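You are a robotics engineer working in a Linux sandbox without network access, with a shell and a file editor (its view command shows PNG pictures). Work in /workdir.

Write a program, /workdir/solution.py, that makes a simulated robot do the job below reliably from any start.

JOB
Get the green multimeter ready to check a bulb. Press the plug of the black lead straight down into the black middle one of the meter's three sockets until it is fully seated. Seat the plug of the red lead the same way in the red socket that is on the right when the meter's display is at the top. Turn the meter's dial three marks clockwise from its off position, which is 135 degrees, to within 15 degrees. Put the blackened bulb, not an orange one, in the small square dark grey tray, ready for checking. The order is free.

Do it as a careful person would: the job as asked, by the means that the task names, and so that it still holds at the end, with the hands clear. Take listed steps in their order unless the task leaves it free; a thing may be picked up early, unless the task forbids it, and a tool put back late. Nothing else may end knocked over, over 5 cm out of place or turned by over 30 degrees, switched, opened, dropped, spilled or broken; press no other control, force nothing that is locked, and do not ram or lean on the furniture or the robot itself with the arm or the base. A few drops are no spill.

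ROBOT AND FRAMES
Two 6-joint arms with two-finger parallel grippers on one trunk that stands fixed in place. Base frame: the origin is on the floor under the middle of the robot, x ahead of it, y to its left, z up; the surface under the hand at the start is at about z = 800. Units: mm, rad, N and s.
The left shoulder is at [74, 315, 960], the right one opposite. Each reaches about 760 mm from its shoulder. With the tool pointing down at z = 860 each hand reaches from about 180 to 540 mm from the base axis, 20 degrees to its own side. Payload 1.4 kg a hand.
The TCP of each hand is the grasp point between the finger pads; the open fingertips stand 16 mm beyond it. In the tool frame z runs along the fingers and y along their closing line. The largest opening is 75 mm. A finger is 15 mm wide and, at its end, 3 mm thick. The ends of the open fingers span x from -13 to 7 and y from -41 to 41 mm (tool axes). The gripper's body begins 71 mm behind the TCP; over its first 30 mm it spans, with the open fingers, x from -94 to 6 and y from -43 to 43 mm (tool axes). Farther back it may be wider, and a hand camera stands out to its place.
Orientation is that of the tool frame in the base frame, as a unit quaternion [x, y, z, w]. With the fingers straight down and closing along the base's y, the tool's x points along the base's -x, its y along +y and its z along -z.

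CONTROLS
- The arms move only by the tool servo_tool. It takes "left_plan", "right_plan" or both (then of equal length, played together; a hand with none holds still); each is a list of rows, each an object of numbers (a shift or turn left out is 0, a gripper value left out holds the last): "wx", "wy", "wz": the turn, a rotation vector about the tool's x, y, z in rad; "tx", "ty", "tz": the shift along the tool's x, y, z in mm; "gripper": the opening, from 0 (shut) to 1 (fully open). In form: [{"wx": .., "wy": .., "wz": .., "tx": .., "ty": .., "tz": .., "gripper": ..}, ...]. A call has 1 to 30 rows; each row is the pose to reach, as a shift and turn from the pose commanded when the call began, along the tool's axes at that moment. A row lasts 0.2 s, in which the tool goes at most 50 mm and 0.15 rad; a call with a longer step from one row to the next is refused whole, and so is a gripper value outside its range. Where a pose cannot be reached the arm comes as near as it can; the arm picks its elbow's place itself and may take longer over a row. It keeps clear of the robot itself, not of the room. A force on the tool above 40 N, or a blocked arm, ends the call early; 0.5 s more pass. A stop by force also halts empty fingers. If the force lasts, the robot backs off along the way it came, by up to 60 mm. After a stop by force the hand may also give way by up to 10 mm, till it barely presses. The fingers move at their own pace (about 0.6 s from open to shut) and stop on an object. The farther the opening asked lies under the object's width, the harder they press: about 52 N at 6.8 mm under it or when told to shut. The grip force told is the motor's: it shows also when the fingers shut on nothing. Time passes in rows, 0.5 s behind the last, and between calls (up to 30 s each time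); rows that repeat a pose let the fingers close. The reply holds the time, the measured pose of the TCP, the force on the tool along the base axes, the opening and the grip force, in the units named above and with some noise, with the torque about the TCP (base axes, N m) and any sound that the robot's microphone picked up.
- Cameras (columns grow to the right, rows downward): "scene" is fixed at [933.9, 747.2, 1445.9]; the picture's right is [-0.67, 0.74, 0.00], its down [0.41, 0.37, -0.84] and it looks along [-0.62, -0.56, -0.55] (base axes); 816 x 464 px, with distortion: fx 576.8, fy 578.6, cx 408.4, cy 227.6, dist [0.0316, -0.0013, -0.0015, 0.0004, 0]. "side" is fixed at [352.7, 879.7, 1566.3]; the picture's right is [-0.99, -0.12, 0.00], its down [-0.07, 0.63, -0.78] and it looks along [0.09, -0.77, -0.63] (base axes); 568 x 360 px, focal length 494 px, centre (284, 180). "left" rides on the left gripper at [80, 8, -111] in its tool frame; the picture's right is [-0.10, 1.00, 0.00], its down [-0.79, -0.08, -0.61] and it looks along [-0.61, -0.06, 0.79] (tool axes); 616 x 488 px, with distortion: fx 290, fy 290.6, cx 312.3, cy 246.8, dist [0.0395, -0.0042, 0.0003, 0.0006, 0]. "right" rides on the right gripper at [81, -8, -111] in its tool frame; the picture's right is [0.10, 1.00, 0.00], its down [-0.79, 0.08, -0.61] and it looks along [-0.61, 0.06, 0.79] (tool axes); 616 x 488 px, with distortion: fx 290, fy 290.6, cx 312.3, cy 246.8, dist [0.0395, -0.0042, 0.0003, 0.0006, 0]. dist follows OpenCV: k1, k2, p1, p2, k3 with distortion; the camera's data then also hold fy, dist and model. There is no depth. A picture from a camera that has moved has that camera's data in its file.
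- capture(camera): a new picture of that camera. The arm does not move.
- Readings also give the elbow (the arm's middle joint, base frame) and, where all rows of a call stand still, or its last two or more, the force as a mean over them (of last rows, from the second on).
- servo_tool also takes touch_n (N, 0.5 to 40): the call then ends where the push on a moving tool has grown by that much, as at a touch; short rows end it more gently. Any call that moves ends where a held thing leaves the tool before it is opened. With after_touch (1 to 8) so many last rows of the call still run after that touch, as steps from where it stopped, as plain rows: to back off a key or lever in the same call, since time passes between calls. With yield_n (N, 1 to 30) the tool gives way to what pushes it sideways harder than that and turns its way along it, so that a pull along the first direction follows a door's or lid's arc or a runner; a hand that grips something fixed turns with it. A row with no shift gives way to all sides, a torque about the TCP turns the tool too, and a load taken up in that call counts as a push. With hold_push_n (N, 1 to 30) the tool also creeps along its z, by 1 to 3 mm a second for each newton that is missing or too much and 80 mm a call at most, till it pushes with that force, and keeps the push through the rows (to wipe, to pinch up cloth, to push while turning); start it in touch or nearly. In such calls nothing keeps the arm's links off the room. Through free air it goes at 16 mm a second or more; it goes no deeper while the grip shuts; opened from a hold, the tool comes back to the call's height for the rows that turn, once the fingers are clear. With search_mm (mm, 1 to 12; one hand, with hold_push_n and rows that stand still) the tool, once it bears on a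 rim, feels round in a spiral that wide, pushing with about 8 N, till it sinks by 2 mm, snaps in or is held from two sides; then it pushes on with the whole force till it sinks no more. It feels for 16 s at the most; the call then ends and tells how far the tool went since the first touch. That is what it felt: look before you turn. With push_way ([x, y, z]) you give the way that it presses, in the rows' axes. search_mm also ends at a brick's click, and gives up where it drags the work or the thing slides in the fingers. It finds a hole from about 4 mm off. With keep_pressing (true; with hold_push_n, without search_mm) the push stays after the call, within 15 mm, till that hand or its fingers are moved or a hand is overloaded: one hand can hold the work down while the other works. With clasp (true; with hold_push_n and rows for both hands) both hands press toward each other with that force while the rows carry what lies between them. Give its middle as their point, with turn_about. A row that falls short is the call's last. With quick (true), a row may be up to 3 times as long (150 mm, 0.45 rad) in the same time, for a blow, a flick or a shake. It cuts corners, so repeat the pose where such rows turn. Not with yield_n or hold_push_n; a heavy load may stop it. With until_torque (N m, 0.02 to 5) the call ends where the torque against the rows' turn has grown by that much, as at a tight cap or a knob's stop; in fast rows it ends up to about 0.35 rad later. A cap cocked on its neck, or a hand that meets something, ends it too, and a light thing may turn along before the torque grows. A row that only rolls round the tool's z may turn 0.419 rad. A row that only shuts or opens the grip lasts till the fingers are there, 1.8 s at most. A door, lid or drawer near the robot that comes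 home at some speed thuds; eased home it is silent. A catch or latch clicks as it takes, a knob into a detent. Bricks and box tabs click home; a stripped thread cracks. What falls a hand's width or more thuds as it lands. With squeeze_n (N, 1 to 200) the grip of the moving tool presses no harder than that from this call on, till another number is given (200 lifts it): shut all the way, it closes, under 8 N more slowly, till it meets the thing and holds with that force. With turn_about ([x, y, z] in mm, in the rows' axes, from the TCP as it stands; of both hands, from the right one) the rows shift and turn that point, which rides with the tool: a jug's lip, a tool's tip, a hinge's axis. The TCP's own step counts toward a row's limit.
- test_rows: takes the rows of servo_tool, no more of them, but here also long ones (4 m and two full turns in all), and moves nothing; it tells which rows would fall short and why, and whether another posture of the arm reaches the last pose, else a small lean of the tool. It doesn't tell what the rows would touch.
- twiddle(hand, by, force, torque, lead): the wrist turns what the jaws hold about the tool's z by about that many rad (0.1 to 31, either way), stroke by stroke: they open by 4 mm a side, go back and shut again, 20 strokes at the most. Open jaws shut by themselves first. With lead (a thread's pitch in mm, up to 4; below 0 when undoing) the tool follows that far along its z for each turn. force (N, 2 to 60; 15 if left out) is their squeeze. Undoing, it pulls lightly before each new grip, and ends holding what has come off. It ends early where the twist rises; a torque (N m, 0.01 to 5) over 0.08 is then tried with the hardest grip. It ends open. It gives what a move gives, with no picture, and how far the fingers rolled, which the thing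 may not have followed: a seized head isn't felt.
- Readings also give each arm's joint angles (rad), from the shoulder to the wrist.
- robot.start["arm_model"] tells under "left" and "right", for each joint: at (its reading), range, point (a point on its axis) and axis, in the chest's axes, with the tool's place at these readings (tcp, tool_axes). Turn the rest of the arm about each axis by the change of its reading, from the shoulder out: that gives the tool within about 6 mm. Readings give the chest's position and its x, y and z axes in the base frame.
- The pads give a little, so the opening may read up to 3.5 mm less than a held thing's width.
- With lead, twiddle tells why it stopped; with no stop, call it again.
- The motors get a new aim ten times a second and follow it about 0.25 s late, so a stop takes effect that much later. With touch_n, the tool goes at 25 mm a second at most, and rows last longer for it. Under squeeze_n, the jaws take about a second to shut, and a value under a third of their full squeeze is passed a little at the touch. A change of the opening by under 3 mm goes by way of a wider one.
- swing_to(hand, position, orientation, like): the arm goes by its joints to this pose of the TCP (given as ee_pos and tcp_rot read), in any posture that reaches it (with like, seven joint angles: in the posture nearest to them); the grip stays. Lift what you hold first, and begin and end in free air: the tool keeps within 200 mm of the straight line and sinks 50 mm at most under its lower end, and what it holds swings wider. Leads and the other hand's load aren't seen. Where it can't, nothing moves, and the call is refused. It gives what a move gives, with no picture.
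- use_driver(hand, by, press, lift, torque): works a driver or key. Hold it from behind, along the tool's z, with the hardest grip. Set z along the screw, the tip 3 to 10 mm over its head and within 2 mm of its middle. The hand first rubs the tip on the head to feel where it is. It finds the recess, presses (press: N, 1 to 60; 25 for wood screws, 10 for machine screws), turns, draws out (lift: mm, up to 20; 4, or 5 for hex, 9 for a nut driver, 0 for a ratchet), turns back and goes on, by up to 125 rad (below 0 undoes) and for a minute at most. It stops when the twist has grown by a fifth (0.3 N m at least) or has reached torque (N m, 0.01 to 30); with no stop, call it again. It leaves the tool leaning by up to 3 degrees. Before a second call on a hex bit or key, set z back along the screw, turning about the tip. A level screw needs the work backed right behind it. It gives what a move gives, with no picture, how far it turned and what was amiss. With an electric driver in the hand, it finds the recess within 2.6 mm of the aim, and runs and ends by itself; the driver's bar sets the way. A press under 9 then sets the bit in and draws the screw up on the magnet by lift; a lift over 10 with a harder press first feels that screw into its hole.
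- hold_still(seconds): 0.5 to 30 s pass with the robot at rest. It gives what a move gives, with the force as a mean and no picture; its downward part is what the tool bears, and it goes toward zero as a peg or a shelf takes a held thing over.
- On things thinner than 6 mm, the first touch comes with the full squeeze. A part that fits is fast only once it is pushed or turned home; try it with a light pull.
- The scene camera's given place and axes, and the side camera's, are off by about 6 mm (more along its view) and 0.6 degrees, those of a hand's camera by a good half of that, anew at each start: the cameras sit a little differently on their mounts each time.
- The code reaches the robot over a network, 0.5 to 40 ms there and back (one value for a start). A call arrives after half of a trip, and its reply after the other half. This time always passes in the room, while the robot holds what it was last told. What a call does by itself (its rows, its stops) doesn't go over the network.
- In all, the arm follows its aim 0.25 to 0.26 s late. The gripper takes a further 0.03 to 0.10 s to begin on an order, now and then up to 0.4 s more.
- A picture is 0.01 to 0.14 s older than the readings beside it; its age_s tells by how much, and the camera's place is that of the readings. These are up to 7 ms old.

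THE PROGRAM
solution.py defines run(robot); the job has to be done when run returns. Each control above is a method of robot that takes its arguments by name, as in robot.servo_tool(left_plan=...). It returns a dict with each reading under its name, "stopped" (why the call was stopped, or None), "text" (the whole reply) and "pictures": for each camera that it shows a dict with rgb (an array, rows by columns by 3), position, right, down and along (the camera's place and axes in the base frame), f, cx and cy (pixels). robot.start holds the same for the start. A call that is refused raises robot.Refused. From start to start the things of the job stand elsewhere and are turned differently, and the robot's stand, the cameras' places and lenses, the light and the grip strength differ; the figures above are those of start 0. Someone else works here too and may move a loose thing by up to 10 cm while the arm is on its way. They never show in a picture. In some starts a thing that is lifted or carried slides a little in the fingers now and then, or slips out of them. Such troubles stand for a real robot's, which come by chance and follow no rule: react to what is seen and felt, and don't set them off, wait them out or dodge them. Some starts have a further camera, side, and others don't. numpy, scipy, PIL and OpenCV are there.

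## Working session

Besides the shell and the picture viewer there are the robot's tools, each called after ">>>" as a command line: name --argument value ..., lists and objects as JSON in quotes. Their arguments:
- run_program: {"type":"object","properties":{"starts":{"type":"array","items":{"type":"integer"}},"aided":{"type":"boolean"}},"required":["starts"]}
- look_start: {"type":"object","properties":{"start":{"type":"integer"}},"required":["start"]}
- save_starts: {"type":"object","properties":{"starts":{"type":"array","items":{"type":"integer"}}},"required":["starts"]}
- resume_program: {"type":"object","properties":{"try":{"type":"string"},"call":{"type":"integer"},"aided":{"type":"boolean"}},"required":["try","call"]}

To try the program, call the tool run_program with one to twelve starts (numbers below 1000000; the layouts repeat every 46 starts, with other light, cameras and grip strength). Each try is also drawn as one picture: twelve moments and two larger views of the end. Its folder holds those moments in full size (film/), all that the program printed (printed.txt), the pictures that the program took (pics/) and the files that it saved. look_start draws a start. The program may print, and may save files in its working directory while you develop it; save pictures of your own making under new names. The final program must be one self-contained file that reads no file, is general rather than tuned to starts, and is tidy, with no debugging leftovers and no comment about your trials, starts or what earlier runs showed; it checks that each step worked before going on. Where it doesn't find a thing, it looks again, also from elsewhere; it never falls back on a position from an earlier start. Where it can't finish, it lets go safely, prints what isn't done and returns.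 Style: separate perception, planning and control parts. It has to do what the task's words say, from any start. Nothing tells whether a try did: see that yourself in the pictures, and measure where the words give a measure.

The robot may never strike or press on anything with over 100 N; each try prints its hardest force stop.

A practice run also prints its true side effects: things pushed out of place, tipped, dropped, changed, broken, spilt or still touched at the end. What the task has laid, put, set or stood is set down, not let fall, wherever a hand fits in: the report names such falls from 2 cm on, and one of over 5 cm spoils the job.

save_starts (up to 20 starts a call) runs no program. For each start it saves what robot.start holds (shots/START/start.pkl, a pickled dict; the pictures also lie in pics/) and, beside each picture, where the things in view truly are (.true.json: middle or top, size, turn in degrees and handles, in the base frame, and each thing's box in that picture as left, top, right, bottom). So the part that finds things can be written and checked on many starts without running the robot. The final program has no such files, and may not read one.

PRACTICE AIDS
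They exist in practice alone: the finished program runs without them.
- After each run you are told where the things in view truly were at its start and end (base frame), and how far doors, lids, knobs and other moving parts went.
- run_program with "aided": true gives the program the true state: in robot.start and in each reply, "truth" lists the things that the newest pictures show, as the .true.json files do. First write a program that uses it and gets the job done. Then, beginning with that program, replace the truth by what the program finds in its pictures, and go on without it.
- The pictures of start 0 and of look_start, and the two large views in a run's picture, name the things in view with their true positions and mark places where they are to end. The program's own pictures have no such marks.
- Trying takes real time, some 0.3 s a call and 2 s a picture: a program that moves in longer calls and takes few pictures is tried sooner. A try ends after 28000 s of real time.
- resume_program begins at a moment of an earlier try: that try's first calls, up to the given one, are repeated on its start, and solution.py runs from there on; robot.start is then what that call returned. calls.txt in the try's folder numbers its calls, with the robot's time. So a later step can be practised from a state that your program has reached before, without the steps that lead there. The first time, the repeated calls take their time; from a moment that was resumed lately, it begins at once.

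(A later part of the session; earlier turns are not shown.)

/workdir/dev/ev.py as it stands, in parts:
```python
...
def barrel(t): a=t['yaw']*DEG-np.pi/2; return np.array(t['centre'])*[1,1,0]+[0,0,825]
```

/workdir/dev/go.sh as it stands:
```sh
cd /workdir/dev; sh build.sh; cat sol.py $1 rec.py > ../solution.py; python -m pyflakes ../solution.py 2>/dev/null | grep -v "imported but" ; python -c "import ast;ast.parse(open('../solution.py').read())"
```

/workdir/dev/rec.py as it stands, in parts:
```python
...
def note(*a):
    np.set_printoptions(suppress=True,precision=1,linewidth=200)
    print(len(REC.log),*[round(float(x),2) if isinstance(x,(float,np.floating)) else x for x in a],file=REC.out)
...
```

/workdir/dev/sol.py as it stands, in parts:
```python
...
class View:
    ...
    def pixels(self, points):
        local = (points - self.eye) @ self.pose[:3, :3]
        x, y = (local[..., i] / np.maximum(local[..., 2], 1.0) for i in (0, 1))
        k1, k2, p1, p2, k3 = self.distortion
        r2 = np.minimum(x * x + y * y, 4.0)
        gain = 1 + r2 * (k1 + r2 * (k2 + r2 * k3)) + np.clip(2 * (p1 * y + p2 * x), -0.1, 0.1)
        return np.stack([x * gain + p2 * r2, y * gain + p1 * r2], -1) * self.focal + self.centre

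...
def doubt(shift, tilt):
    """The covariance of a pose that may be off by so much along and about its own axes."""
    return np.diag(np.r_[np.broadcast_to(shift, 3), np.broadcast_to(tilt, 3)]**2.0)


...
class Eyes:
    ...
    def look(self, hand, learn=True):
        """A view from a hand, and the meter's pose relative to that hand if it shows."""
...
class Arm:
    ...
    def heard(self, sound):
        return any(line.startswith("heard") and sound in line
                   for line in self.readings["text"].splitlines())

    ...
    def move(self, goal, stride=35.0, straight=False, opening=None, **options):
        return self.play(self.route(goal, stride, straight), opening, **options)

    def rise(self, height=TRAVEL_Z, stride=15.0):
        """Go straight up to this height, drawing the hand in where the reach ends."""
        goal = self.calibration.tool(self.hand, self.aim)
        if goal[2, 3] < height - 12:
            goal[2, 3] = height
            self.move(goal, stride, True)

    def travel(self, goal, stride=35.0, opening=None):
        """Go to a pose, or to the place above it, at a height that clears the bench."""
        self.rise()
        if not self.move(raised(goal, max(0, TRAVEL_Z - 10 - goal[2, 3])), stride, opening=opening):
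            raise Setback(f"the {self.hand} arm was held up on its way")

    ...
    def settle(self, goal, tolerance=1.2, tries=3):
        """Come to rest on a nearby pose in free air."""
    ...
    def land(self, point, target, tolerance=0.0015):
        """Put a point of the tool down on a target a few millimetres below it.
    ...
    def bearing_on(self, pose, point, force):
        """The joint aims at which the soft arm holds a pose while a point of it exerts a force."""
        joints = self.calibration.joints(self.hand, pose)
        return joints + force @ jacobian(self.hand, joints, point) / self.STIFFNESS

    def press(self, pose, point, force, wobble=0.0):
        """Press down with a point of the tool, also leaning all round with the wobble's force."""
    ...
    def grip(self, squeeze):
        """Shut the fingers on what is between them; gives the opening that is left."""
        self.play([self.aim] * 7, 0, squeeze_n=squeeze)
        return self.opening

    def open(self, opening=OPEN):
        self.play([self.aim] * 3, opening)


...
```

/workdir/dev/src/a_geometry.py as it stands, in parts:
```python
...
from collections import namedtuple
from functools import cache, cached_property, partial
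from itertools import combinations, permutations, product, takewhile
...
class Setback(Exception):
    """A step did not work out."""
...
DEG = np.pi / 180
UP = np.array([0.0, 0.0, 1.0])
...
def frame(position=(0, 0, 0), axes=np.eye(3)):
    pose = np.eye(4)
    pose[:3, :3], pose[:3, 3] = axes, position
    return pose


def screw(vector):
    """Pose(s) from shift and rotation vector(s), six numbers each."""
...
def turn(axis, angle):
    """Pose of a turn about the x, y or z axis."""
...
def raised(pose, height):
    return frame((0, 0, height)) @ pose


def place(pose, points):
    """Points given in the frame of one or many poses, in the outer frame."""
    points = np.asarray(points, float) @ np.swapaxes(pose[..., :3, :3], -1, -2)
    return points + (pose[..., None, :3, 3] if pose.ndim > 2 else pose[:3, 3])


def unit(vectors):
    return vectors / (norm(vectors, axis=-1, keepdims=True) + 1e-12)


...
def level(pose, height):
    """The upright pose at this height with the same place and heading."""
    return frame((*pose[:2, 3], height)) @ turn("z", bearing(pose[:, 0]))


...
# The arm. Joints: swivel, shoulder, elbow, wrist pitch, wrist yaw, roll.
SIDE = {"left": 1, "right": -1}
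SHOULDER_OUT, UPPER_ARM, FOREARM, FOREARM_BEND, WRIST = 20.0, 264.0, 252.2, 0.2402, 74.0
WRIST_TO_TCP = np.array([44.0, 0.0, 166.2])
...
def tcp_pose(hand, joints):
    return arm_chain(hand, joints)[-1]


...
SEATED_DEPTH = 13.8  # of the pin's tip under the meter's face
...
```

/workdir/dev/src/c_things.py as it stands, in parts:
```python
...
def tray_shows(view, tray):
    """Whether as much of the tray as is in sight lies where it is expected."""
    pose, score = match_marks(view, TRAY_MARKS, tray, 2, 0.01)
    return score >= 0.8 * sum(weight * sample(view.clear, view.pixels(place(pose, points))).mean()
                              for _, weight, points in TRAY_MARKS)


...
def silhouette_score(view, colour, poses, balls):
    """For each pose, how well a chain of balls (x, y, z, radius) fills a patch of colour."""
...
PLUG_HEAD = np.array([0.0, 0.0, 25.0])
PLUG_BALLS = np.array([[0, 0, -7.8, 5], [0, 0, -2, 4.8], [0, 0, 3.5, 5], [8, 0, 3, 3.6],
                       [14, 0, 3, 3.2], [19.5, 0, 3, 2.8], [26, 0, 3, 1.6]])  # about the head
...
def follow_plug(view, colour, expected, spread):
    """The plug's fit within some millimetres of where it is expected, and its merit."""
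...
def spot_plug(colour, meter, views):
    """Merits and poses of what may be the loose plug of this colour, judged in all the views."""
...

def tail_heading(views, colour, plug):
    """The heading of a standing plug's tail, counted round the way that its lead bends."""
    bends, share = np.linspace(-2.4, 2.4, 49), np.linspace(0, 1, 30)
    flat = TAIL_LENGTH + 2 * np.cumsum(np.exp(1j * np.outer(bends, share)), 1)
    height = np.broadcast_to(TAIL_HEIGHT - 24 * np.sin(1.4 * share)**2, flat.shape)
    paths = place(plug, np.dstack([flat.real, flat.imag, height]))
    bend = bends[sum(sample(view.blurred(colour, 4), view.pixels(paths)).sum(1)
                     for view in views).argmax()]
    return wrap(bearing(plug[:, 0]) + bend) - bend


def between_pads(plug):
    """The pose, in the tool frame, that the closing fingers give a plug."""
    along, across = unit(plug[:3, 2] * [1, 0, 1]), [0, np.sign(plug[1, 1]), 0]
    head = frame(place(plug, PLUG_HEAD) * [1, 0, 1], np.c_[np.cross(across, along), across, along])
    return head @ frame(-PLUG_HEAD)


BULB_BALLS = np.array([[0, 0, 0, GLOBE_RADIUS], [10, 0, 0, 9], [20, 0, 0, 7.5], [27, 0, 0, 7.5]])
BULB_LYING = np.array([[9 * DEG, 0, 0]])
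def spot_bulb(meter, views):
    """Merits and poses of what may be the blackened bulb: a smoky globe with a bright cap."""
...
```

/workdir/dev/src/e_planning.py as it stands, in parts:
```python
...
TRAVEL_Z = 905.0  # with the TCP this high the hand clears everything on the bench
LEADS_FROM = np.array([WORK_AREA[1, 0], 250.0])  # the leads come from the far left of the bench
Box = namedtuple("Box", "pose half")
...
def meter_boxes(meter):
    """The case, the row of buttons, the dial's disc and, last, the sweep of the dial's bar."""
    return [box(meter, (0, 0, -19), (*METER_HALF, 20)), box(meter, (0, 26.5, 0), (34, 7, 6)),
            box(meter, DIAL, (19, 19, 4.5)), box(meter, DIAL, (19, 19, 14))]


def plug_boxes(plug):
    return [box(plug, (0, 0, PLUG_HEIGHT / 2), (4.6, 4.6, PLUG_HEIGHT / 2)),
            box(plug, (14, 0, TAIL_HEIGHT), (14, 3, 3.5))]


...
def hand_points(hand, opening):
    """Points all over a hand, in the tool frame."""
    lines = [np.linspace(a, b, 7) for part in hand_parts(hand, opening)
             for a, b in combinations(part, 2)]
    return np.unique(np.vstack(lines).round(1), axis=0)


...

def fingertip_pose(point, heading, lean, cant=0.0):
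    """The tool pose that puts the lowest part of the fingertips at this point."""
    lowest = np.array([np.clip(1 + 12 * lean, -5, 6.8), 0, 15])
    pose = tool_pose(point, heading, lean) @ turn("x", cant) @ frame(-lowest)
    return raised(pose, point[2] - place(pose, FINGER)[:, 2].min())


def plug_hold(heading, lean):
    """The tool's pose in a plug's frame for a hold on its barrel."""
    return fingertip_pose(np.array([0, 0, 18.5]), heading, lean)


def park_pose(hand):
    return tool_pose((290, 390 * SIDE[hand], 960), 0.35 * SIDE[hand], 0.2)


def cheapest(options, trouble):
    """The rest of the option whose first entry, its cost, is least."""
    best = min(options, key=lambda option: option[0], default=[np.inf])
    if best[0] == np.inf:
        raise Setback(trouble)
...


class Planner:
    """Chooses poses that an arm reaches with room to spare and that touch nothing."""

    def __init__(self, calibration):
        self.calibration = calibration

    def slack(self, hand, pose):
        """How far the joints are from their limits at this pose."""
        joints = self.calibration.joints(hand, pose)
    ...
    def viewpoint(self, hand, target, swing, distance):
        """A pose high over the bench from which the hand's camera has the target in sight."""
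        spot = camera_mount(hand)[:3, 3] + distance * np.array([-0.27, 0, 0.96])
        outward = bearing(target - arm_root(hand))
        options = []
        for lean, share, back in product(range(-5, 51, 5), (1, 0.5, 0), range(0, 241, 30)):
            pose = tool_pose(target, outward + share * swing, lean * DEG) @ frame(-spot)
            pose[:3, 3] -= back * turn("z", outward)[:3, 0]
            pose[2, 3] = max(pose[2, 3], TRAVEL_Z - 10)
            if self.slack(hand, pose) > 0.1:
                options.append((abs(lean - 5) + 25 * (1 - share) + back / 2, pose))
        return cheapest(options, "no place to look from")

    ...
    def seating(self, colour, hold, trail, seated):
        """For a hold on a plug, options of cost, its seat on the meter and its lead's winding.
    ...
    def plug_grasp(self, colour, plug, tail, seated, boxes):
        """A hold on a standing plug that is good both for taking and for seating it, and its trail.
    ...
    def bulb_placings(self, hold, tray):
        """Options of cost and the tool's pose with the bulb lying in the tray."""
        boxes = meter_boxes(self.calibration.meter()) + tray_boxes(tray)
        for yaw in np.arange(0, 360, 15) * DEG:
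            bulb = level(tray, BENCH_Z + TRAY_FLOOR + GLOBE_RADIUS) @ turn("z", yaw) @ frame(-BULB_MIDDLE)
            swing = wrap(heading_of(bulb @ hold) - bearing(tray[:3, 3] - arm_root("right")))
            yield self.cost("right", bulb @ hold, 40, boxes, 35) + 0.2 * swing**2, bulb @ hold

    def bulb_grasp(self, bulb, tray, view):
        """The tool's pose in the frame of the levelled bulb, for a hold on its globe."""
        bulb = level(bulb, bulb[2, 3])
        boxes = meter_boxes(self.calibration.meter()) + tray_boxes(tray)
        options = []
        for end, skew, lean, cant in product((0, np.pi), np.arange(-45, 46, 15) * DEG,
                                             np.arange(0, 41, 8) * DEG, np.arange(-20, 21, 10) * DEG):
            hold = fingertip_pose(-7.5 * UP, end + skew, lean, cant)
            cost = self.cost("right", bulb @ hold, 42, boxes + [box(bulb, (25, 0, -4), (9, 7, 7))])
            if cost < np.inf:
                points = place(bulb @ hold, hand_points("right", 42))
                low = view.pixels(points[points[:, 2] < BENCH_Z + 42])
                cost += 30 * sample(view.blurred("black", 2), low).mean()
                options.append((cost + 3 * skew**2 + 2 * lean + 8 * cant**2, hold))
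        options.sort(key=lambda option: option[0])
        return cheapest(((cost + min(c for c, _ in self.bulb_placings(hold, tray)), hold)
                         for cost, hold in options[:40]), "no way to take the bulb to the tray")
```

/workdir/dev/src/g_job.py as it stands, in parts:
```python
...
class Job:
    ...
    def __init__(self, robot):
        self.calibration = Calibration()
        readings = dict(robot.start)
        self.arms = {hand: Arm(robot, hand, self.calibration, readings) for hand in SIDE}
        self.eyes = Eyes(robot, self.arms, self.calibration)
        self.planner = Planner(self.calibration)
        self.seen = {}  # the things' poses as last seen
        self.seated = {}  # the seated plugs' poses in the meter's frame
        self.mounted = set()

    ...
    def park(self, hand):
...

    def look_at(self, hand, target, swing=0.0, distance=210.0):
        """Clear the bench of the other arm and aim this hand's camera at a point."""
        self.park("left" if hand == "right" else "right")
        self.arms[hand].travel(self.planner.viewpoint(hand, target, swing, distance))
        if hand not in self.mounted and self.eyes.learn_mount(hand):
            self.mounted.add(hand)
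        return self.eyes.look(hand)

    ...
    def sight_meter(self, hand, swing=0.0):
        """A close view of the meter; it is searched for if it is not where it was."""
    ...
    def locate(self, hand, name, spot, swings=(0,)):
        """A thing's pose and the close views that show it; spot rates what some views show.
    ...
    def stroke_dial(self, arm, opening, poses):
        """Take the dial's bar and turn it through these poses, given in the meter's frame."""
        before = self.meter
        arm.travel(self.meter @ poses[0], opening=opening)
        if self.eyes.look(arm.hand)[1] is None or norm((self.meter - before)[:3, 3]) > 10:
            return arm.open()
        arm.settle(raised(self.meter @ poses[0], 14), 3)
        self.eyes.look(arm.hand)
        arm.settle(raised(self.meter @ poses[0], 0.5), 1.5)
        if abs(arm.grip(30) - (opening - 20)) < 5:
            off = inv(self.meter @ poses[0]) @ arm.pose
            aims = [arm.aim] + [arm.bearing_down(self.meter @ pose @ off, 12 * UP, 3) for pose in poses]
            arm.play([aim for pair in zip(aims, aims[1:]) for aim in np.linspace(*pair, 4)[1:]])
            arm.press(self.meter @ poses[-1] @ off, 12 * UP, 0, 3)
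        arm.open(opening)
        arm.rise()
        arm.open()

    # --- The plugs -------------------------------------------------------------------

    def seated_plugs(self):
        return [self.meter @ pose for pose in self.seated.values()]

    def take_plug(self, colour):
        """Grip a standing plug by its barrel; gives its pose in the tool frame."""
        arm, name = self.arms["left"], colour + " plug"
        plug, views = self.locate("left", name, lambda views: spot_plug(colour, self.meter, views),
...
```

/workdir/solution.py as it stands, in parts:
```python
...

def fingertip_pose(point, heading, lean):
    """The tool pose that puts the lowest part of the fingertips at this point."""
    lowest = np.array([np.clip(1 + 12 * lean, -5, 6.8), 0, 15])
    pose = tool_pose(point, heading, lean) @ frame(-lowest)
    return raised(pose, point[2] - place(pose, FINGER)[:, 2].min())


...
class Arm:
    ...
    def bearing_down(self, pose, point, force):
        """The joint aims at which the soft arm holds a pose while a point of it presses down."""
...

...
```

```bash
cd /workdir/dev; python - <<'E'
s=open('src/e_planning.py').read()
s=s.replace('def fingertip_pose(point, heading, lean, cant=0.0):','def fingertip_pose(point, heading, lean):').replace(' @ turn("x", cant) @ frame(-lowest)',' @ frame(-lowest)')
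s=s.replace('''def park_pose''','''def globe_hold(heading, lean, cant):
    """The tool's pose in a bulb's frame for a hold on its globe, canted to one side."""
    return turn("z", heading) @ turn("x", cant) @ fingertip_pose((8 * abs(cant) - 8) * UP, 0, lean)


def park_pose''').replace("hold = fingertip_pose(-7.5 * UP, end + skew, lean, cant)","hold = globe_hold(end + skew, lean, cant)").replace("hold, 42, boxes","hold, 39, boxes").replace('hand_points("right", 42)','hand_points("right", 39)').replace("hold, 40, boxes","hold, 33, boxes")
s=s.replace('''def plug_hold(heading, lean):
    """The tool's pose in a plug's frame for a hold on its barrel."""
    return fingertip_pose(np.array([0, 0, 18.5]), heading, lean)''','''def plug_hold(heading, lean):
    """The tool's pose in a plug's frame for a hold on its barrel."""
    return fingertip_pose(18.5 * UP, heading, lean)''')
s=s.replace('''        return cheapest(options, "no place to look from")''','''        return cheapest(options, "no place to look from")''').replace("range(0, 241, 30)","range(0, 451, 30)")
open('src/e_planning.py','w').write(s)

s=open('src/c_things.py').read()
i=s.index('def between_pads'); j=s.index('BULB_BALLS =')
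s=s[:i]+'''class HeldPlug:
    """A plug between the fingers, with its pose in the tool frame."""

    def __init__(self, colour, pose, trail):
        self.colour, self.pose, self.trail = colour, pose, trail
        self.pose = self.squared()

    @property
    def tip(self):
        return self.pose[:3, 3]

    def squared(self):
        """Its pose with barrel and tail in the plane of the pads."""
        along, across = unit(self.pose[:3, 2] * [1, 0, 1]), [0, np.sign(self.pose[1, 1]), 0]
        return frame(place(self.pose, PLUG_HEAD) * [1, 0, 1],
                     np.c_[np.cross(across, along), across, along]) @ frame(-PLUG_HEAD)

    def refit(self, view, tool, least=0.0):
        """Take up the pose that a view shows, if its tip has shifted by at least so many pixels."""
        fit, _ = follow_plug(view, self.colour, tool @ self.squared(),
                             doubt((1.2, 0.15, 1.5), (0.008, 0.04, 0.25)))
        before, after = view.pixels(np.array([place(tool, self.tip), fit.pose[:3, 3]]))
        shifted = fit.share > 0.55 and norm(after - before) >= least
        if shifted:
            self.pose = inv(tool) @ fit.pose
        return shifted


'''+s[j:]
open('src/c_things.py','w').write(s)

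s=open('src/g_job.py').read()
s=s.replace("""        self.seated = {}  # the seated plugs' poses in the meter's frame
""","""        self.socketed = {}  # the poses on the meter of the plugs that are in their sockets
        self.taken = {}  # for a hand that holds something: its pose and opening as it took it
""")
s=s.replace("if hand not in self.mounted and self.eyes","if hand not in self.mounted and self.arms[hand].opening > 70 and self.eyes")
s=s.replace("arm.bearing_down(self.meter @ pose @ off, 12 * UP, 3)","arm.bearing_on(self.meter @ pose @ off, 12 * UP, -3 * UP)").replace("12 * UP, 0, 3)","12 * UP, 0)")
s=s[:s.index('    # --- The plugs')]+'''    # --- Holding things ----------------------------------------------------------------

    def take(self, arm, name, squeeze, widths):
        if not widths[0] < arm.grip(squeeze) < widths[1]:
            raise Setback(f"the fingers missed the {name}")
        self.taken[arm.hand] = arm.pose, arm.opening

    def holds(self, arm):
        return arm.hand in self.taken and arm.opening > 0.6 * self.taken[arm.hand][1]

    def carry(self, arm, goal, straight=False):
        if not arm.move(goal, 10 if straight else 15, straight) or not self.holds(arm):
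            raise Setback(f"the {arm.hand} hand " + (
                "was held up" if self.holds(arm) else "lost what it carried"))

    def release(self, arm):
        self.taken.pop(arm.hand, None)
        if arm.opening < 30:
            arm.open(max(19, arm.opening + 9))
        arm.rise()
        arm.open()

    def let_go(self):
        """Put back what a hand still holds where it took it, and clear both hands."""
        for arm in self.arms.values():
            if self.holds(arm):
                origin = self.taken[arm.hand][0]
                with suppress(Setback):
                    arm.travel(origin, 15)
                    arm.settle(raised(origin, 10), 3)
                    arm.move(origin, 3, True)
            self.release(arm)

    # --- The plugs -------------------------------------------------------------------

    def plugs_on_meter(self):
        return [self.meter @ pose for pose in self.socketed.values()]

    def find_plug(self, colour):
        """The plug's pose and close views of it."""
        if colour in self.socketed:
            on_meter, views = self.socketed.pop(colour), []
            self.sight_meter("left")
            for swing in (-0.6, 0.6):
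                views.append(self.look_at("left", place(self.meter @ on_meter, PLUG_HEAD), swing)[0])
            return turned_plug(views, colour, self.meter @ on_meter), views
        return self.locate("left", colour + " plug",
                           lambda views: spot_plug(colour, self.meter, views), (-0.6, 0.6))

    def take_plug(self, colour):
        """Grip a standing plug by its barrel."""
        arm, name = self.arms["left"], colour + " plug"
        plug, views = self.find_plug(colour)
        if plug[2, 2] < 0.7:
            raise Setback(f"the {name} has fallen over")
        others = self.plugs_on_meter() or [
            pose for merit, pose in spot_plug(OTHER[colour], self.meter, views) if merit > 0.85][:1]
        boxes = meter_boxes(self.meter) + [part for other in others for part in plug_boxes(other)]
        hold, trail = self.planner.plug_grasp(colour, plug, tail_heading(views, colour, plug),
                                              self.plugs_on_meter(), boxes)
        arm.travel(plug @ hold, opening=36)
        spread = doubt(2, (0.03, 0.03, 0.08))
        for least, height in ((0.5, 25), (0.4, 0), (0.25, None)):
            fit, merit = follow_plug(self.eyes.look("left")[0], colour, plug, spread + doubt(2, 0.02))
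            if merit < least:
                raise Setback(f"the {name} is no longer where it was")
            plug, spread = fit.pose, fit.spread
            if height is not None or norm((plug @ hold - arm.pose)[:3, 3]) > 2.5:
                arm.settle(raised(plug @ hold, height or 0), 3 if height else 1.5)
        self.seen[name] = plug
        held = HeldPlug(colour, inv(arm.pose) @ plug, trail)
        self.take(arm, name, 200, (7.8, 10))
        return held

    def over_seat(self, held, seat, height):
        """The tool's pose with the pin's tip this high over the mouth of its socket."""
        return raised(self.meter @ seat, SEATED_DEPTH + height) @ inv(held.pose)

    def pin_place(self, held, seat):
        """Where the pin's tip is, from the mouth of its socket; the loaded arm reads too low."""
        arm = self.arms["left"]
        meter = self.eyes.look("left", learn=False)[1]
        meter = inv(raised(arm.pose, 1)) @ self.meter if meter is None else meter
        return place(inv(meter @ seat), held.tip) - SEATED_DEPTH * UP

    def bring_plug(self, held):
        """Carry the plug over its socket; gives its seat on the meter and its lead's winding."""
        arm = self.arms["left"]
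        self.carry(arm, raised(arm.pose, CARRY_Z - place(arm.pose, held.tip)[2]), True)
        held.refit(self.eyes.look("left")[0], arm.pose)
        for _ in range(3):
            before = self.meter
            seat, wound = cheapest(
                self.planner.seating(held.colour, inv(held.pose), held.trail, self.plugs_on_meter()),
                f"the {held.colour} socket is out of reach")
            self.carry(arm, self.over_seat(held, seat, 30))
            view, seen = self.eyes.look("left")
            held.refit(view, arm.pose)
            if seen is None:
                self.sight_meter("left")
                self.carry(arm, self.over_seat(held, seat, 30))
            if norm((self.meter - before)[:3, 3]) < 10:
                arm.settle(self.over_seat(held, seat, 12), 3)
                held.refit(self.eyes.look("left")[0], arm.pose)
                return seat, wound
        raise Setback("the meter keeps moving")

    def taps(self, held, seat):
        """Set the pin down where the hole most likely is; gives its depth whenever it sinks in."""
        arm = self.arms["left"]
        search = HoleSearch()
        for _ in range(14):
            arm.settle(self.over_seat(held, seat, 5), 1.5)
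            if held.refit(self.eyes.look("left")[0], arm.pose, 4):
                note("REFIT")
                search = HoleSearch()
                continue
            if not self.holds(arm):
                raise Setback(f"the {held.colour} plug slipped out of the fingers")
            arm.land(held.tip, place(self.meter @ seat, [*search.best(), SEATED_DEPTH - 1]))
            note("landed", search.best(), place(inv(self.meter @ seat) @ arm.pose, held.tip) - SEATED_DEPTH * UP)
            arm.press(raised(arm.pose, -3), held.tip, 5, wobble=3)
            tip = self.pin_place(held, seat)
            note("pressed", tip)
            if tip[2] < -3.5:
                yield tip
            search.missed(tip, place(inv(held.pose), self.eyes.mounts["left"][:3, 3]))
            arm.press(arm.pose, held.tip, 0)
            arm.move(raised(arm.pose, 5 - tip[2]), 3, True)

    def push_home(self, held, seat):
        """Press ever harder until the plug snaps in; gives how deep it has got."""
        arm = self.arms["left"]
        for force in (12, 15, 18, 21, 25, 30):
            went = arm.press(self.over_seat(held, seat, -SEATED_DEPTH), held.tip, force, 2 * (force > 15))
            snapped = arm.heard("snap")
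            note("pushed", force, went, snapped, norm((tcp_pose("left", arm.aim) - tcp_pose("left", arm.joints))[:3, 3]))
            if snapped or not went:
                break
        tip = self.pin_place(held, seat)
        note("home", tip)
        arm.press(arm.pose, held.tip, 1)
        return snapped or tip[2] < 2 - SEATED_DEPTH

    def seat_plug(self, colour):
        arm = self.arms["left"]
        for regrip in (not set(self.socketed) - {colour}, False):
            held = self.take_plug(colour)
            seat, wound = self.bring_plug(held)
            for tip in self.taps(held, seat):
                if regrip and abs(wound) > 2.2 and tip[2] < -5:
                    note("regrip", wound / DEG)
                    arm.press(arm.pose, held.tip, 0)
                    self.socketed[colour] = raised(seat, 7)
                    self.release(arm)
                    break
                if self.push_home(held, seat @ frame(tip * [0.7, 0.7, 0])):
                    self.socketed[colour] = seat
                    return self.release(arm)
            else:
                raise Setback(f"the {colour} plug did not go into its socket")

    # --- The bulb --------------------------------------------------------------------

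    def tray_bulb(self):
        arm = self.arms["right"]

        def spot(views):
            return spot_bulb(self.meter, views)

        if not self.calibration.trusted["right"]:
            self.sight_meter("right")
        for _ in range(3):
            tray, _ = self.locate("right", "tray", spot_tray)
            bulb, views = self.locate("right", "blackened bulb", spot)
            hold = self.planner.bulb_grasp(bulb, tray, views[0])
            bulb = level(bulb, bulb[2, 3])
            arm.travel(bulb @ hold, opening=39)
            for height in (45, 22):
                arm.settle(raised(bulb @ hold, height), 3)
                merit, pose = max(spot([self.eyes.look("right")[0]]), key=lambda candidate: candidate[0], default=(0, bulb))
                if merit < 0.4 or norm((pose - bulb)[:3, 3]) > 15:
                    raise Setback("the bulb is no longer where it was")
                bulb[:2, 3] = pose[:2, 3]
            arm.settle(bulb @ hold, 2)
            self.eyes.look("right")
            self.take(arm, "bulb", 15, (21, 27))
            hold = inv(bulb) @ arm.pose
            goal = cheapest(self.planner.bulb_placings(hold, tray), "the tray is out of reach")
            self.carry(arm, raised(arm.pose, 60), True)
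            self.eyes.look("right")
            self.carry(arm, raised(goal, 57))
            note("tray shows", tray_shows(self.eyes.look("right")[0], tray), arm.opening)
            arm.settle(raised(goal, 6), 3)
            arm.press(raised(goal, -2), inv(hold)[:3, 3], 2)
            self.eyes.look("right")
            self.release(arm)
            self.look_at("right", tray[:3, 3])
            return


def run(robot):
    job = Job(robot)
    steps = {"the dial is not set": job.set_dial,
             "the red plug is not seated": partial(job.seat_plug, "red"),
             "the black plug is not seated": partial(job.seat_plug, "black"),
             "the blackened bulb is not in the tray": job.tray_bulb}
    for hand in SIDE:
        job.park(hand)
    for undone, step in steps.items():
        for _ in range(3):
            try:
                note("STEP", undone)
                step()
                break
            except (Setback, robot.Refused) as setback:
                reason = setback
                job.let_go()
        else:
            print(f"Not done: {undone} ({reason}).")
    job.sight_meter("left")
    for hand in SIDE:
        job.park(hand)
'''
open('src/g_job.py','w').write(s)

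s=open('src/a_geometry.py').read()
s=s.replace("from functools","from contextlib import suppress\nfrom functools").replace('''SIDE = {"left": 1, "right": -1}''','''SIDE = {"left": 1, "right": -1}
OTHER = {"left": "right", "right": "left", "red": "black", "black": "red"}''')
open('src/a_geometry.py','w').write(s)
s=open('src/c_things.py').read()
s=s.replace('''def tail_heading''','''def turned_plug(views, colour, plug):
    """The pose of a plug that stands where it stood but may have turned on its pin."""
    turns = np.arange(-180, 180, 4) * DEG
    poses = plug @ screw(np.outer(turns, [0, 0, 0, 0, 0, 1]))
    scores = sum(silhouette_score(view, colour, poses @ frame(PLUG_HEAD), PLUG_BALLS)
                 for view in views)
    return poses[(scores - 0.03 * np.abs(turns)).argmax()]


def tail_heading''')
open('src/c_things.py','w').write(s)
s=open('src/e_planning.py').read()
s=s.replace('''LEADS_FROM =''','''CARRY_Z = 868.0  # and with its foot this high, a carried thing does
LEADS_FROM =''')
s=s.replace('''class Planner:''','''class HoleSearch:
    """How likely a socket's hole is at each spot round the place where it is expected."""

    SPOTS = np.moveaxis(np.mgrid[-6:6.1:0.25, -4:4.1:0.25], 0, -1)
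    TOUCH = -1.3  # the height at which a pin reads when it stands on the meter's face

    def __init__(self):
        self.odds = (1 + ((self.SPOTS / [3.2, 1.8])**2).sum(-1))**-2.5
        self.touched = False

    def best(self):
        odds = cv2.GaussianBlur(self.odds, (0, 0), 3, borderType=cv2.BORDER_CONSTANT)
        return self.SPOTS.reshape(-1, 2)[odds.argmax()]

    def missed(self, tip, to_camera):
        """The pin stood here; if it read too high or low, it was misjudged along the sight line."""
        self.odds *= 1 - 0.9 * np.exp(-(norm(self.SPOTS - tip[:2], axis=-1) / 1.4)**4)
        if not self.touched:
            shift = (tip[2] - self.TOUCH) * np.clip(to_camera[0] / to_camera[2], -1.3, 1.3)
            self.odds *= 0.1 + np.exp(-0.5 * ((self.SPOTS[..., 0] - shift) / 1.5)**2)
        self.touched = True


class Planner:''')
open('src/e_planning.py','w').write(s)
E
echo > none.py; sh go.sh none.py; cat > sm.sh <<'E'
# sm.sh NNN [pattern]: one line per start
for d in $(ls -dv /workdir/runs/$1_start*); do echo "${d##*start}: $(grep -E "${2:-SETBACK|CRASH|Error|REFIT|regrip|pressed|pushed.*True True|pushed.*[0-9] False|home|thud|left the tool}" $d/out.txt | sed 's/  */ /g; s/pressed /p/; s/pushed /P/; s/True True //; s/reply //; s/\[ /[/g; s/ \]/]/g' | cut -c1-70 | tr '\n' ';')"; done
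E
```

```text
(no output)
```

>>> run_program --starts '[52,53,54,55,57,58,59,60,66,78]' --aided true

```text
start 52: the program ran to its end; ended at 336 s after 206 calls; force stops 0; side effects: none; picture: runs/013_start52/film.png
truly, at the start (base frame, mm): 
truly, at the end (base frame, mm): 
truly, parts that move: green multimeter dial turns from 0 (shut) to 180 (open) degrees: 0 at the start, 0 to 135 on the way, 135 at the end; green multimeter light button slides from 0 (shut) to 2 (open) mm: -0 at the start, -0 to -0 on the way, -0 at the end; green multimeter hold button slides from 0 (shut) to 2 (open) mm: -0 at the start, -0 to -0 on the way, -0 at the end; green multimeter max button slides from 0 (shut) to 2 (open) mm: -0 at the start, -0 to -0 on the way, -0 at the end; green multimeter rel button slides from 0 (shut) to 2 (open) mm: -0 at the start, -0 to -0 on the way, -0 at the end; left bench drawer slides from 0 (shut) to 320 (open) mm: 0 at the start, 0 to 0 on the way, 0 at the end
Not done: the blackened bulb is not in the tray (the bulb is no longer where it was).

start 53: the program ran to its end; ended at 1223 s after 653 calls; force stops 0; side effects: none; picture: runs/013_start53/film.png
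truly, at the start (base frame, mm): 
truly, at the end (base frame, mm): black lead plug middle [584.0, 325.0, 810.0], turned -169.0 degrees; green multimeter middle [469.0, 28.0, 819.0], turned -15.0 degrees; red lead plug middle [478.0, -53.0, 841.0], turned 89.0 degrees; green multimeter dial middle [464.0, 12.0, 843.0], turned to 135.0 degrees (shut 0.0, open 180.0); blackened bulb middle [480.0, -232.0, 815.0], turned -115.0 degrees; small tray middle [480.0, -231.0, 810.0], turned 19.0 degrees; green multimeter hold button middle [451.0, 60.0, 840.0], slid to -0.0 (shut 0.0, open 2.0); green multimeter light button middle [467.0, 55.0, 840.0], slid to -0.0 (shut 0.0, open 2.0); blue ring lug middle [641.0, -426.0, 803.0], turned -85.0 degrees; green multimeter max button middle [484.0, 51.0, 840.0], slid to -0.0 (shut 0.0, open 2.0); right bench drawer middle [505.0, -590.0, 684.0], slid to 0.0 (shut 0.0, open 320.0); green multimeter rel button middle [500.0, 47.0, 840.0], slid to -0.0 (shut 0.0, open 2.0); relay middle [660.0, -300.0, 820.0], turned -40.0 degrees; black bench probe middle [661.0, 288.0, 805.0], turned 124.0 degrees; green ring lug middle [675.0, -414.0, 803.0], turned -89.0 degrees
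truly, parts that move: green multimeter dial turns from 0 (shut) to 180 (open) degrees: 0 at the start, 0 to 135 on the way, 135 at the end; green multimeter hold button slides from 0 (shut) to 2 (open) mm: -0 at the start, -0 to -0 on the way, -0 at the end; green multimeter light button slides from 0 (shut) to 2 (open) mm: -0 at the start, -0 to -0 on the way, -0 at the end; right bench drawer slides from 0 (shut) to 320 (open) mm: 0 at the start, 0 to 0 on the way, 0 at the end; green multimeter max button slides from 0 (shut) to 2 (open) mm: -0 at the start, -0 to -0 on the way, -0 at the end; green multimeter rel button slides from 0 (shut) to 2 (open) mm: -0 at the start, -0 to -0 on the way, -0 at the end; left bench drawer slides from 0 (shut) to 320 (open) mm: 0 at the start, 0 to 0 on the way, 0 at the end
Not done: the black plug is not seated (the black plug did not go into its socket).

start 54: the program ran to its end; ended at 344 s after 202 calls; force stops 0; side effects: none; picture: runs/013_start54/film.png
truly, at the start (base frame, mm): 
truly, at the end (base frame, mm): black lead plug middle [446.0, 16.0, 841.0], turned 5.0 degrees; green multimeter middle [430.0, 101.0, 819.0], turned 12.0 degrees; red lead plug middle [461.0, 34.0, 843.0], turned -124.0 degrees; green multimeter dial middle [434.0, 84.0, 843.0], turned to 135.0 degrees (shut 0.0, open 180.0); blackened bulb middle [427.0, -271.0, 815.0], turned -67.0 degrees; small tray middle [415.0, -270.0, 810.0], turned 73.0 degrees; green multimeter hold button middle [400.0, 122.0, 840.0], slid to -0.0 (shut 0.0, open 2.0); green multimeter light button middle [417.0, 125.0, 840.0], slid to -0.0 (shut 0.0, open 2.0); green multimeter max button middle [433.0, 128.0, 840.0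], slid to -0.0 (shut 0.0, open 2.0); green multimeter rel button middle [450.0, 132.0, 840.0], slid to -0.0 (shut 0.0, open 2.0); blue ring lug middle [641.0, -476.0, 803.0], turned -85.0 degrees; relay middle [660.0, -350.0, 820.0], turned -40.0 degrees; green ring lug middle [675.0, -464.0, 803.0], turned -89.0 degrees; right bench drawer middle [505.0, -640.0, 684.0], slid to 0.0 (shut 0.0, open 320.0); relay middle [680.0, -220.0, 820.0], turned -76.0 degrees
truly, parts that move: green multimeter dial turns from 0 (shut) to 180 (open) degrees: 0 at the start, 0 to 135.3 on the way, 135 at the end; green multimeter hold button slides from 0 (shut) to 2 (open) mm: -0 at the start, -0 to -0 on the way, -0 at the end; green multimeter light button slides from 0 (shut) to 2 (open) mm: -0 at the start, -0 to -0 on the way, -0 at the end; green multimeter max button slides from 0 (shut) to 2 (open) mm: -0 at the start, -0 to -0 on the way, -0 at the end; green multimeter rel button slides from 0 (shut) to 2 (open) mm: -0 at the start, -0 to -0 on the way, -0 at the end; left bench drawer slides from 0 (shut) to 320 (open) mm: 0 at the start, 0 to 0 on the way, 0 at the end; right bench drawer slides from 0 (shut) to 320 (open) mm: 0 at the start, 0 to 0 on the way, 0 at the end

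start 55: the program ran to its end; ended at 280 s after 165 calls; force stops 0; side effects: none; picture: runs/013_start55/film.png
truly, at the start (base frame, mm): 
truly, at the end (base frame, mm): black lead plug middle [461.0, 41.0, 842.0], turned 93.0 degrees; green multimeter middle [531.0, 46.0, 819.0], turned -86.0 degrees; red lead plug middle [463.0, 19.0, 841.0], turned 93.0 degrees; green multimeter dial middle [514.0, 45.0, 843.0], turned to 135.0 degrees (shut 0.0, open 180.0); blackened bulb middle [368.0, -176.0, 815.0], turned -149.0 degrees; small tray middle [360.0, -180.0, 810.0], turned 37.0 degrees; blue ring lug middle [591.0, -376.0, 803.0], turned -85.0 degrees; right bench drawer middle [455.0, -540.0, 684.0], slid to 0.0 (shut 0.0, open 320.0); green ring lug middle [625.0, -364.0, 803.0], turned -89.0 degrees; relay middle [610.0, -250.0, 820.0], turned -40.0 degrees; black bench probe middle [626.0, 265.0, 805.0], turned 175.0 degrees; indicator bulb middle [657.0, 382.0, 811.0], turned -50.0 degrees; yellow ring lug middle [659.0, -352.0, 803.0], turned -93.0 degrees; socket wrench middle [615.0, -584.0, 806.0], turned -81.0 degrees; left bench drawer middle [455.0, 140.0, 684.0], slid to 0.0 (shut 0.0, open 320.0); blue phase wire middle [673.0, -479.0, 804.0]
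truly, parts that move: green multimeter dial turns from 0 (shut) to 180 (open) degrees: 0 at the start, 0 to 135 on the way, 135 at the end; green multimeter hold button slides from 0 (shut) to 2 (open) mm: -0 at the start, -0 to -0 on the way, -0 at the end; green multimeter light button slides from 0 (shut) to 2 (open) mm: -0 at the start, -0 to -0 on the way, -0 at the end; green multimeter max button slides from 0 (shut) to 2 (open) mm: -0 at the start, -0 to -0 on the way, -0 at the end; green multimeter rel button slides from 0 (shut) to 2 (open) mm: -0 at the start, -0 to -0 on the way, -0 at the end; left bench drawer slides from 0 (shut) to 320 (open) mm: 0 at the start, 0 to 0 on the way, 0 at the end; right bench drawer slides from 0 (shut) to 320 (open) mm: 0 at the start, 0 to 0 on the way, 0 at the end

start 57: the program ran to its end; ended at 738 s after 404 calls; force stops 0; side effects: none; picture: runs/013_start57/film.png
truly, at the start (base frame, mm): black lead plug middle [463.0, 221.0, 816.0], turned 11.0 degrees; green multimeter middle [463.0, 31.0, 819.0], turned -17.0 degrees; red lead plug middle [520.0, 175.0, 815.0], turned -111.0 degrees; green multimeter dial middle [458.0, 15.0, 843.0], turned to 0.0 degrees (shut 0.0, open 180.0); blackened bulb middle [530.0, -151.0, 811.0], turned -90.0 degrees; small tray middle [391.0, -193.0, 810.0], turned 161.0 degrees; relay middle [610.0, -300.0, 820.0], turned -40.0 degrees; green multimeter hold button middle [446.0, 64.0, 840.0], slid to -0.0 (shut 0.0, open 2.0); blue ring lug middle [591.0, -426.0, 803.0], turned -85.0 degrees; green multimeter light button middle [462.0, 59.0, 840.0], slid to -0.0 (shut 0.0, open 2.0); green multimeter max button middle [478.0, 54.0,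 840.0], slid to -0.0 (shut 0.0, open 2.0); black bench probe middle [628.0, 216.0, 805.0], turned 174.0 degrees; green ring lug middle [625.0, -414.0, 803.0], turned -89.0 degrees; green multimeter rel button middle [495.0, 49.0, 840.0], slid to -0.0 (shut 0.0, open 2.0); relay middle [630.0, -170.0, 820.0], turned -76.0 degrees; indicator bulb middle [657.0, 332.0, 811.0], turned -50.0 degrees
truly, at the end (base frame, mm): 
truly, parts that move: green multimeter dial turns from 0 (shut) to 180 (open) degrees: 0 at the start, 0 to 135.3 on the way, 135 at the end; green multimeter hold button slides from 0 (shut) to 2 (open) mm: -0 at the start, -0 to -0 on the way, -0 at the end; green multimeter light button slides from 0 (shut) to 2 (open) mm: -0 at the start, -0 to -0 on the way, -0 at the end; green multimeter max button slides from 0 (shut) to 2 (open) mm: -0 at the start, -0 to -0 on the way, -0 at the end; green multimeter rel button slides from 0 (shut) to 2 (open) mm: -0 at the start, -0 to -0 on the way, -0 at the end; tester power switch turns from -16 (shut) to 16 (open) degrees: -16 at the start, -16 to -16 on the way, -16 at the end; left bench drawer slides from 0 (shut) to 320 (open) mm: 0 at the start, 0 to 0 on the way, 0 at the end

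start 58: the program ran to its end; ended at 384 s after 225 calls; force stops 0; side effects: bench meter was pushed out of place; picture: runs/013_start58/film.png
truly, at the start (base frame, mm): 
truly, at the end (base frame, mm): black lead plug middle [509.0, 3.0, 841.0], turned 27.0 degrees; green multimeter middle [431.0, 37.0, 819.0], turned 70.0 degrees; red lead plug middle [505.0, 27.0, 841.0], turned -61.0 degrees; green multimeter dial middle [447.0, 31.0, 843.0], turned to 135.0 degrees (shut 0.0, open 180.0); blackened bulb middle [359.0, -192.0, 815.0], turned -152.0 degrees; small tray middle [349.0, -197.0, 810.0], turned 56.0 degrees; blue ring lug middle [541.0, -376.0, 803.0], turned -85.0 degrees; green ring lug middle [575.0, -364.0, 803.0], turned -89.0 degrees; right bench drawer middle [405.0, -540.0, 684.0], slid to 0.0 (shut 0.0, open 320.0); black bench probe middle [575.0, 266.0, 805.0], turned 175.0 degrees; indicator bulb middle [607.0, 382.0, 811.0], turned -50.0 degrees; relay middle [560.0, -250.0, 820.0], turned -40.0 degrees; green multimeter rel button middle [415.0, 70.0, 840.0], slid to -0.0 (shut 0.0, open 2.0); yellow ring lug middle [609.0, -352.0, 803.0], turned -93.0 degrees; green multimeter max button middle [410.0, 54.0, 840.0], slid to -0.0 (shut 0.0, open 2.0); socket wrench middle [565.0, -584.0, 806.0], turned -81.0 degrees
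truly, parts that move: green multimeter dial turns from 0 (shut) to 180 (open) degrees: 0 at the start, 0 to 135 on the way, 135 at the end; green multimeter rel button slides from 0 (shut) to 2 (open) mm: -0 at the start, -0 to -0 on the way, -0 at the end; green multimeter max button slides from 0 (shut) to 2 (open) mm: -0 at the start, -0 to -0 on the way, -0 at the end; green multimeter light button slides from 0 (shut) to 2 (open) mm: -0 at the start, -0 to -0 on the way, -0 at the end; green multimeter hold button slides from 0 (shut) to 2 (open) mm: -0 at the start, -0 to -0 on the way, -0 at the end; tester power switch turns from -16 (shut) to 16 (open) degrees: -16 at the start, -16 to -16 on the way, -16 at the end; left bench drawer slides from 0 (shut) to 320 (open) mm: 0 at the start, 0 to 0 on the way, 0 at the end; right bench drawer slides from 0 (shut) to 320 (open) mm: 0 at the start, 0 to 0 on the way, 0 at the end

start 59: the program ran to its end; ended at 492 s after 268 calls; force stops 0; side effects: bench meter was pushed out of place; picture: runs/013_start59/film.png
truly, at the start (base frame, mm): black lead plug middle [614.0, 331.0, 816.0], turned -11.0 degrees; green multimeter middle [516.0, 89.0, 819.0], turned 2.0 degrees; red lead plug middle [519.0, 245.0, 815.0], turned -102.0 degrees; green multimeter dial middle [517.0, 72.0, 843.0], turned to 0.0 degrees (shut 0.0, open 180.0); blackened bulb middle [580.0, -101.0, 811.0], turned -90.0 degrees; small tray middle [475.0, -142.0, 810.0], turned 79.0 degrees; green multimeter hold button middle [490.0, 114.0, 840.0], slid to -0.0 (shut 0.0, open 2.0); green multimeter light button middle [507.0, 115.0, 840.0], slid to -0.0 (shut 0.0, open 2.0); green multimeter max button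 middle [524.0, 115.0, 840.0], slid to -0.0 (shut 0.0, open 2.0); green multimeter rel button middle [541.0, 116.0, 840.0], slid to -0.0 (shut 0.0, open 2.0); blue ring lug middle [641.0, -376.0, 803.0], turned -85.0 degrees; left bench drawer middle [505.0, 140.0, 684.0], slid to 0.0 (shut 0.0, open 320.0); relay middle [660.0, -250.0, 820.0], turned -40.0 degrees; black bench probe middle [678.0, 266.0, 805.0], turned 174.0 degrees; indicator bulb middle [707.0, 382.0, 811.0], turned -50.0 degrees; right bench drawer middle [505.0, -540.0, 684.0], slid to 0.0 (shut 0.0, open 320.0)
truly, at the end (base frame, mm): black lead plug middle [488.0, 63.0, 841.0], turned 110.0 degrees; green multimeter middle [494.0, 137.0, 819.0], turned -11.0 degrees; red lead plug middle [497.0, 49.0, 841.0], turned -35.0 degrees; green multimeter dial middle [491.0, 120.0, 843.0], turned to 135.0 degrees (shut 0.0, open 180.0); blackened bulb middle [484.0, -139.0, 815.0], turned 17.0 degrees; small tray middle [475.0, -142.0, 810.0], turned 79.0 degrees; green multimeter hold button middle [474.0, 167.0, 840.0], slid to -0.0 (shut 0.0, open 2.0); green multimeter light button middle [491.0, 164.0, 840.0], slid to -0.0 (shut 0.0, open 2.0); green multimeter max button middle [507.0, 161.0, 840.0], slid to -0.0 (shut 0.0, open 2.0); green multimeter rel button middle [524.0, 158.0, 840.0], slid to -0.0 (shut 0.0, open 2.0); right bench drawer middle [505.0, -540.0, 684.0], slid to 0.0 (shut 0.0, open 320.0); blue ring lug middle [641.0, -376.0, 803.0], turned -85.0 degrees; black bench probe middle [646.0, 239.0, 805.0], turned -174.0 degrees; left bench drawer middle [505.0, 140.0, 684.0], slid to 0.0 (shut 0.0, open 320.0); green ring lug middle [675.0, -364.0, 803.0], turned -89.0 degrees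; indicator bulb middle [707.0, 382.0, 811.0], turned -50.0 degrees
truly, parts that move: green multimeter dial turns from 0 (shut) to 180 (open) degrees: 0 at the start, 0 to 135 on the way, 135 at the end; green multimeter hold button slides from 0 (shut) to 2 (open) mm: -0 at the start, -0 to -0 on the way, -0 at the end; green multimeter light button slides from 0 (shut) to 2 (open) mm: -0 at the start, -0 to -0 on the way, -0 at the end; green multimeter max button slides from 0 (shut) to 2 (open) mm: -0 at the start, -0 to -0 on the way, -0 at the end; green multimeter rel button slides from 0 (shut) to 2 (open) mm: -0 at the start, -0 to -0 on the way, -0 at the end; left bench drawer slides from 0 (shut) to 320 (open) mm: 0 at the start, 0 to 0 on the way, 0 at the end; right bench drawer slides from 0 (shut) to 320 (open) mm: 0 at the start, 0 to 0 on the way, 0 at the end

start 60: the program ran to its end; ended at 635 s after 407 calls; force stops 0; side effects: bench meter was pushed out of place; picture: runs/013_start60/film.png
truly, at the start (base frame, mm): 
truly, at the end (base frame, mm): 
truly, parts that move: green multimeter dial turns from 0 (shut) to 180 (open) degrees: 0 at the start, 0 to 135 on the way, 135 at the end; green multimeter light button slides from 0 (shut) to 2 (open) mm: -0 at the start, -0 to -0 on the way, -0 at the end; green multimeter max button slides from 0 (shut) to 2 (open) mm: -0 at the start, -0 to -0 on the way, -0 at the end; green multimeter hold button slides from 0 (shut) to 2 (open) mm: -0 at the start, -0 to -0 on the way, -0 at the end; green multimeter rel button slides from 0 (shut) to 2 (open) mm: -0 at the start, -0 to -0 on the way, -0 at the end; tester power switch turns from -16 (shut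) to 16 (open) degrees: -16 at the start, -16 to -16 on the way, -16 at the end; left bench drawer slides from 0 (shut) to 320 (open) mm: 0 at the start, 0 to 0 on the way, 0 at the end
Not done: the red plug is not seated (the red plug was not found).

start 66: the program ran to its end; ended at 210 s after 127 calls; force stops 0; side effects: none; picture: runs/013_start66/film.png
truly, at the start (base frame, mm): black lead plug middle [428.0, 336.0, 816.0], turned 67.0 degrees; green multimeter middle [329.0, 113.0, 819.0], turned 19.0 degrees; red lead plug middle [470.0, 220.0, 816.0], turned 176.0 degrees; green multimeter dial middle [335.0, 97.0, 843.0], turned to 0.0 degrees (shut 0.0, open 180.0); blackened bulb middle [480.0, -101.0, 811.0], turned -90.0 degrees; small tray middle [320.0, -152.0, 810.0], turned -29.0 degrees; green multimeter rel button middle [345.0, 146.0, 840.0], slid to -0.0 (shut 0.0, open 2.0); green multimeter max button middle [329.0, 141.0, 840.0], slid to -0.0 (shut 0.0, open 2.0); blue ring lug middle [541.0, -376.0, 803.0], turned -85.0 degrees; relay middle [560.0, -250.0, 820.0], turned -40.0 degrees; green multimeter light button middle [313.0, 135.0, 840.0], slid to -0.0 (shut 0.0, open 2.0); green multimeter hold button middle [297.0, 129.0, 840.0], slid to -0.0 (shut 0.0, open 2.0); black bench probe middle [578.0, 266.0, 805.0], turned 174.0 degrees; green ring lug middle [575.0, -364.0, 803.0], turned -89.0 degrees; yellow ring lug middle [609.0, -352.0, 803.0], turned -93.0 degrees; indicator bulb middle [607.0, 382.0, 811.0], turned -50.0 degrees
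truly, at the end (base frame, mm): black lead plug middle [359.0, 34.0, 841.0], turned 18.0 degrees; green multimeter middle [329.0, 116.0, 819.0], turned 20.0 degrees; red lead plug middle [385.0, 51.0, 842.0], turned 95.0 degrees; green multimeter dial middle [335.0, 100.0, 843.0], turned to 135.0 degrees (shut 0.0, open 180.0); blackened bulb middle [333.0, -144.0, 815.0], turned -136.0 degrees; small tray middle [320.0, -152.0, 810.0], turned -29.0 degrees; green multimeter rel button middle [344.0, 149.0, 840.0], slid to -0.0 (shut 0.0, open 2.0); green multimeter max button middle [328.0, 143.0, 840.0], slid to -0.0 (shut 0.0, open 2.0); green multimeter light button middle [312.0, 137.0, 840.0], slid to -0.0 (shut 0.0, open 2.0); green multimeter hold button middle [296.0, 131.0, 840.0], slid to -0.0 (shut 0.0, open 2.0); blue ring lug middle [541.0, -376.0, 803.0], turned -85.0 degrees; green ring lug middle [575.0, -364.0, 803.0], turned -89.0 degrees; relay middle [560.0, -250.0, 820.0], turned -40.0 degrees; right bench drawer middle [405.0, -540.0, 684.0], slid to 0.0 (shut 0.0, open 320.0); indicator bulb middle [607.0, 382.0, 811.0], turned -50.0 degrees; black bench probe middle [575.0, 267.0, 805.0], turned 173.0 degrees
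truly, parts that move: green multimeter dial turns from 0 (shut) to 180 (open) degrees: 0 at the start, 0 to 135.4 on the way, 135 at the end; green multimeter rel button slides from 0 (shut) to 2 (open) mm: -0 at the start, -0 to -0 on the way, -0 at the end; green multimeter max button slides from 0 (shut) to 2 (open) mm: -0 at the start, -0 to -0 on the way, -0 at the end; green multimeter light button slides from 0 (shut) to 2 (open) mm: -0 at the start, -0 to -0 on the way, -0 at the end; green multimeter hold button slides from 0 (shut) to 2 (open) mm: -0 at the start, -0 to -0 on the way, -0 at the end; left bench drawer slides from 0 (shut) to 320 (open) mm: 0 at the start, 0 to 0 on the way, 0 at the end; right bench drawer slides from 0 (shut) to 320 (open) mm: 0 at the start, 0 to 0 on the way, 0 at the end

start 78: the program ran to its end; ended at 359 s after 207 calls; force stops 0; side effects: none; picture: runs/013_start78/film.png
truly, at the start (base frame, mm): 
truly, at the end (base frame, mm): black lead plug middle [644.0, 33.0, 841.0], turned 72.0 degrees; green multimeter middle [558.0, 38.0, 819.0], turned 88.0 degrees; red lead plug middle [645.0, 54.0, 841.0], turned 61.0 degrees; green multimeter dial middle [575.0, 38.0, 843.0], turned to 135.0 degrees (shut 0.0, open 180.0); blackened bulb middle [378.0, -164.0, 815.0], turned 174.0 degrees; small tray middle [364.0, -168.0, 810.0], turned 97.0 degrees; blue ring lug middle [591.0, -376.0, 803.0], turned -85.0 degrees; right bench drawer middle [455.0, -540.0, 684.0], slid to 0.0 (shut 0.0, open 320.0); green ring lug middle [625.0, -364.0, 803.0], turned -89.0 degrees; relay middle [610.0, -250.0, 820.0], turned -40.0 degrees; black bench probe middle [627.0, 263.0, 805.0],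 turned 175.0 degrees; indicator bulb middle [657.0, 382.0, 811.0], turned -50.0 degrees; yellow ring lug middle [659.0, -352.0, 803.0], turned -93.0 degrees; left bench drawer middle [455.0, 140.0, 684.0], slid to 0.0 (shut 0.0, open 320.0); socket wrench middle [615.0, -584.0, 806.0], turned -81.0 degrees; blue phase wire middle [673.0, -479.0, 804.0]
truly, parts that move: green multimeter dial turns from 0 (shut) to 180 (open) degrees: 0 at the start, 0 to 135.4 on the way, 135 at the end; left bench drawer slides from 0 (shut) to 320 (open) mm: 0 at the start, 0 to 0 on the way, 0 at the end; green multimeter rel button slides from 0 (shut) to 2 (open) mm: -0 at the start, -0 to -0 on the way, -0 at the end; green multimeter max button slides from 0 (shut) to 2 (open) mm: -0 at the start, -0 to -0 on the way, -0 at the end; green multimeter light button slides from 0 (shut) to 2 (open) mm: -0 at the start, -0 to -0 on the way, -0 at the end; green multimeter hold button slides from 0 (shut) to 2 (open) mm: -0 at the start, -0 to -0 on the way, -0 at the end; tester power switch turns from -16 (shut) to 16 (open) degrees: -16 at the start, -16 to -16 on the way, -16 at the end; right bench drawer slides from 0 (shut) to 320 (open) mm: 0 at the start, 0 to 0 on the way, 0 at the end
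```

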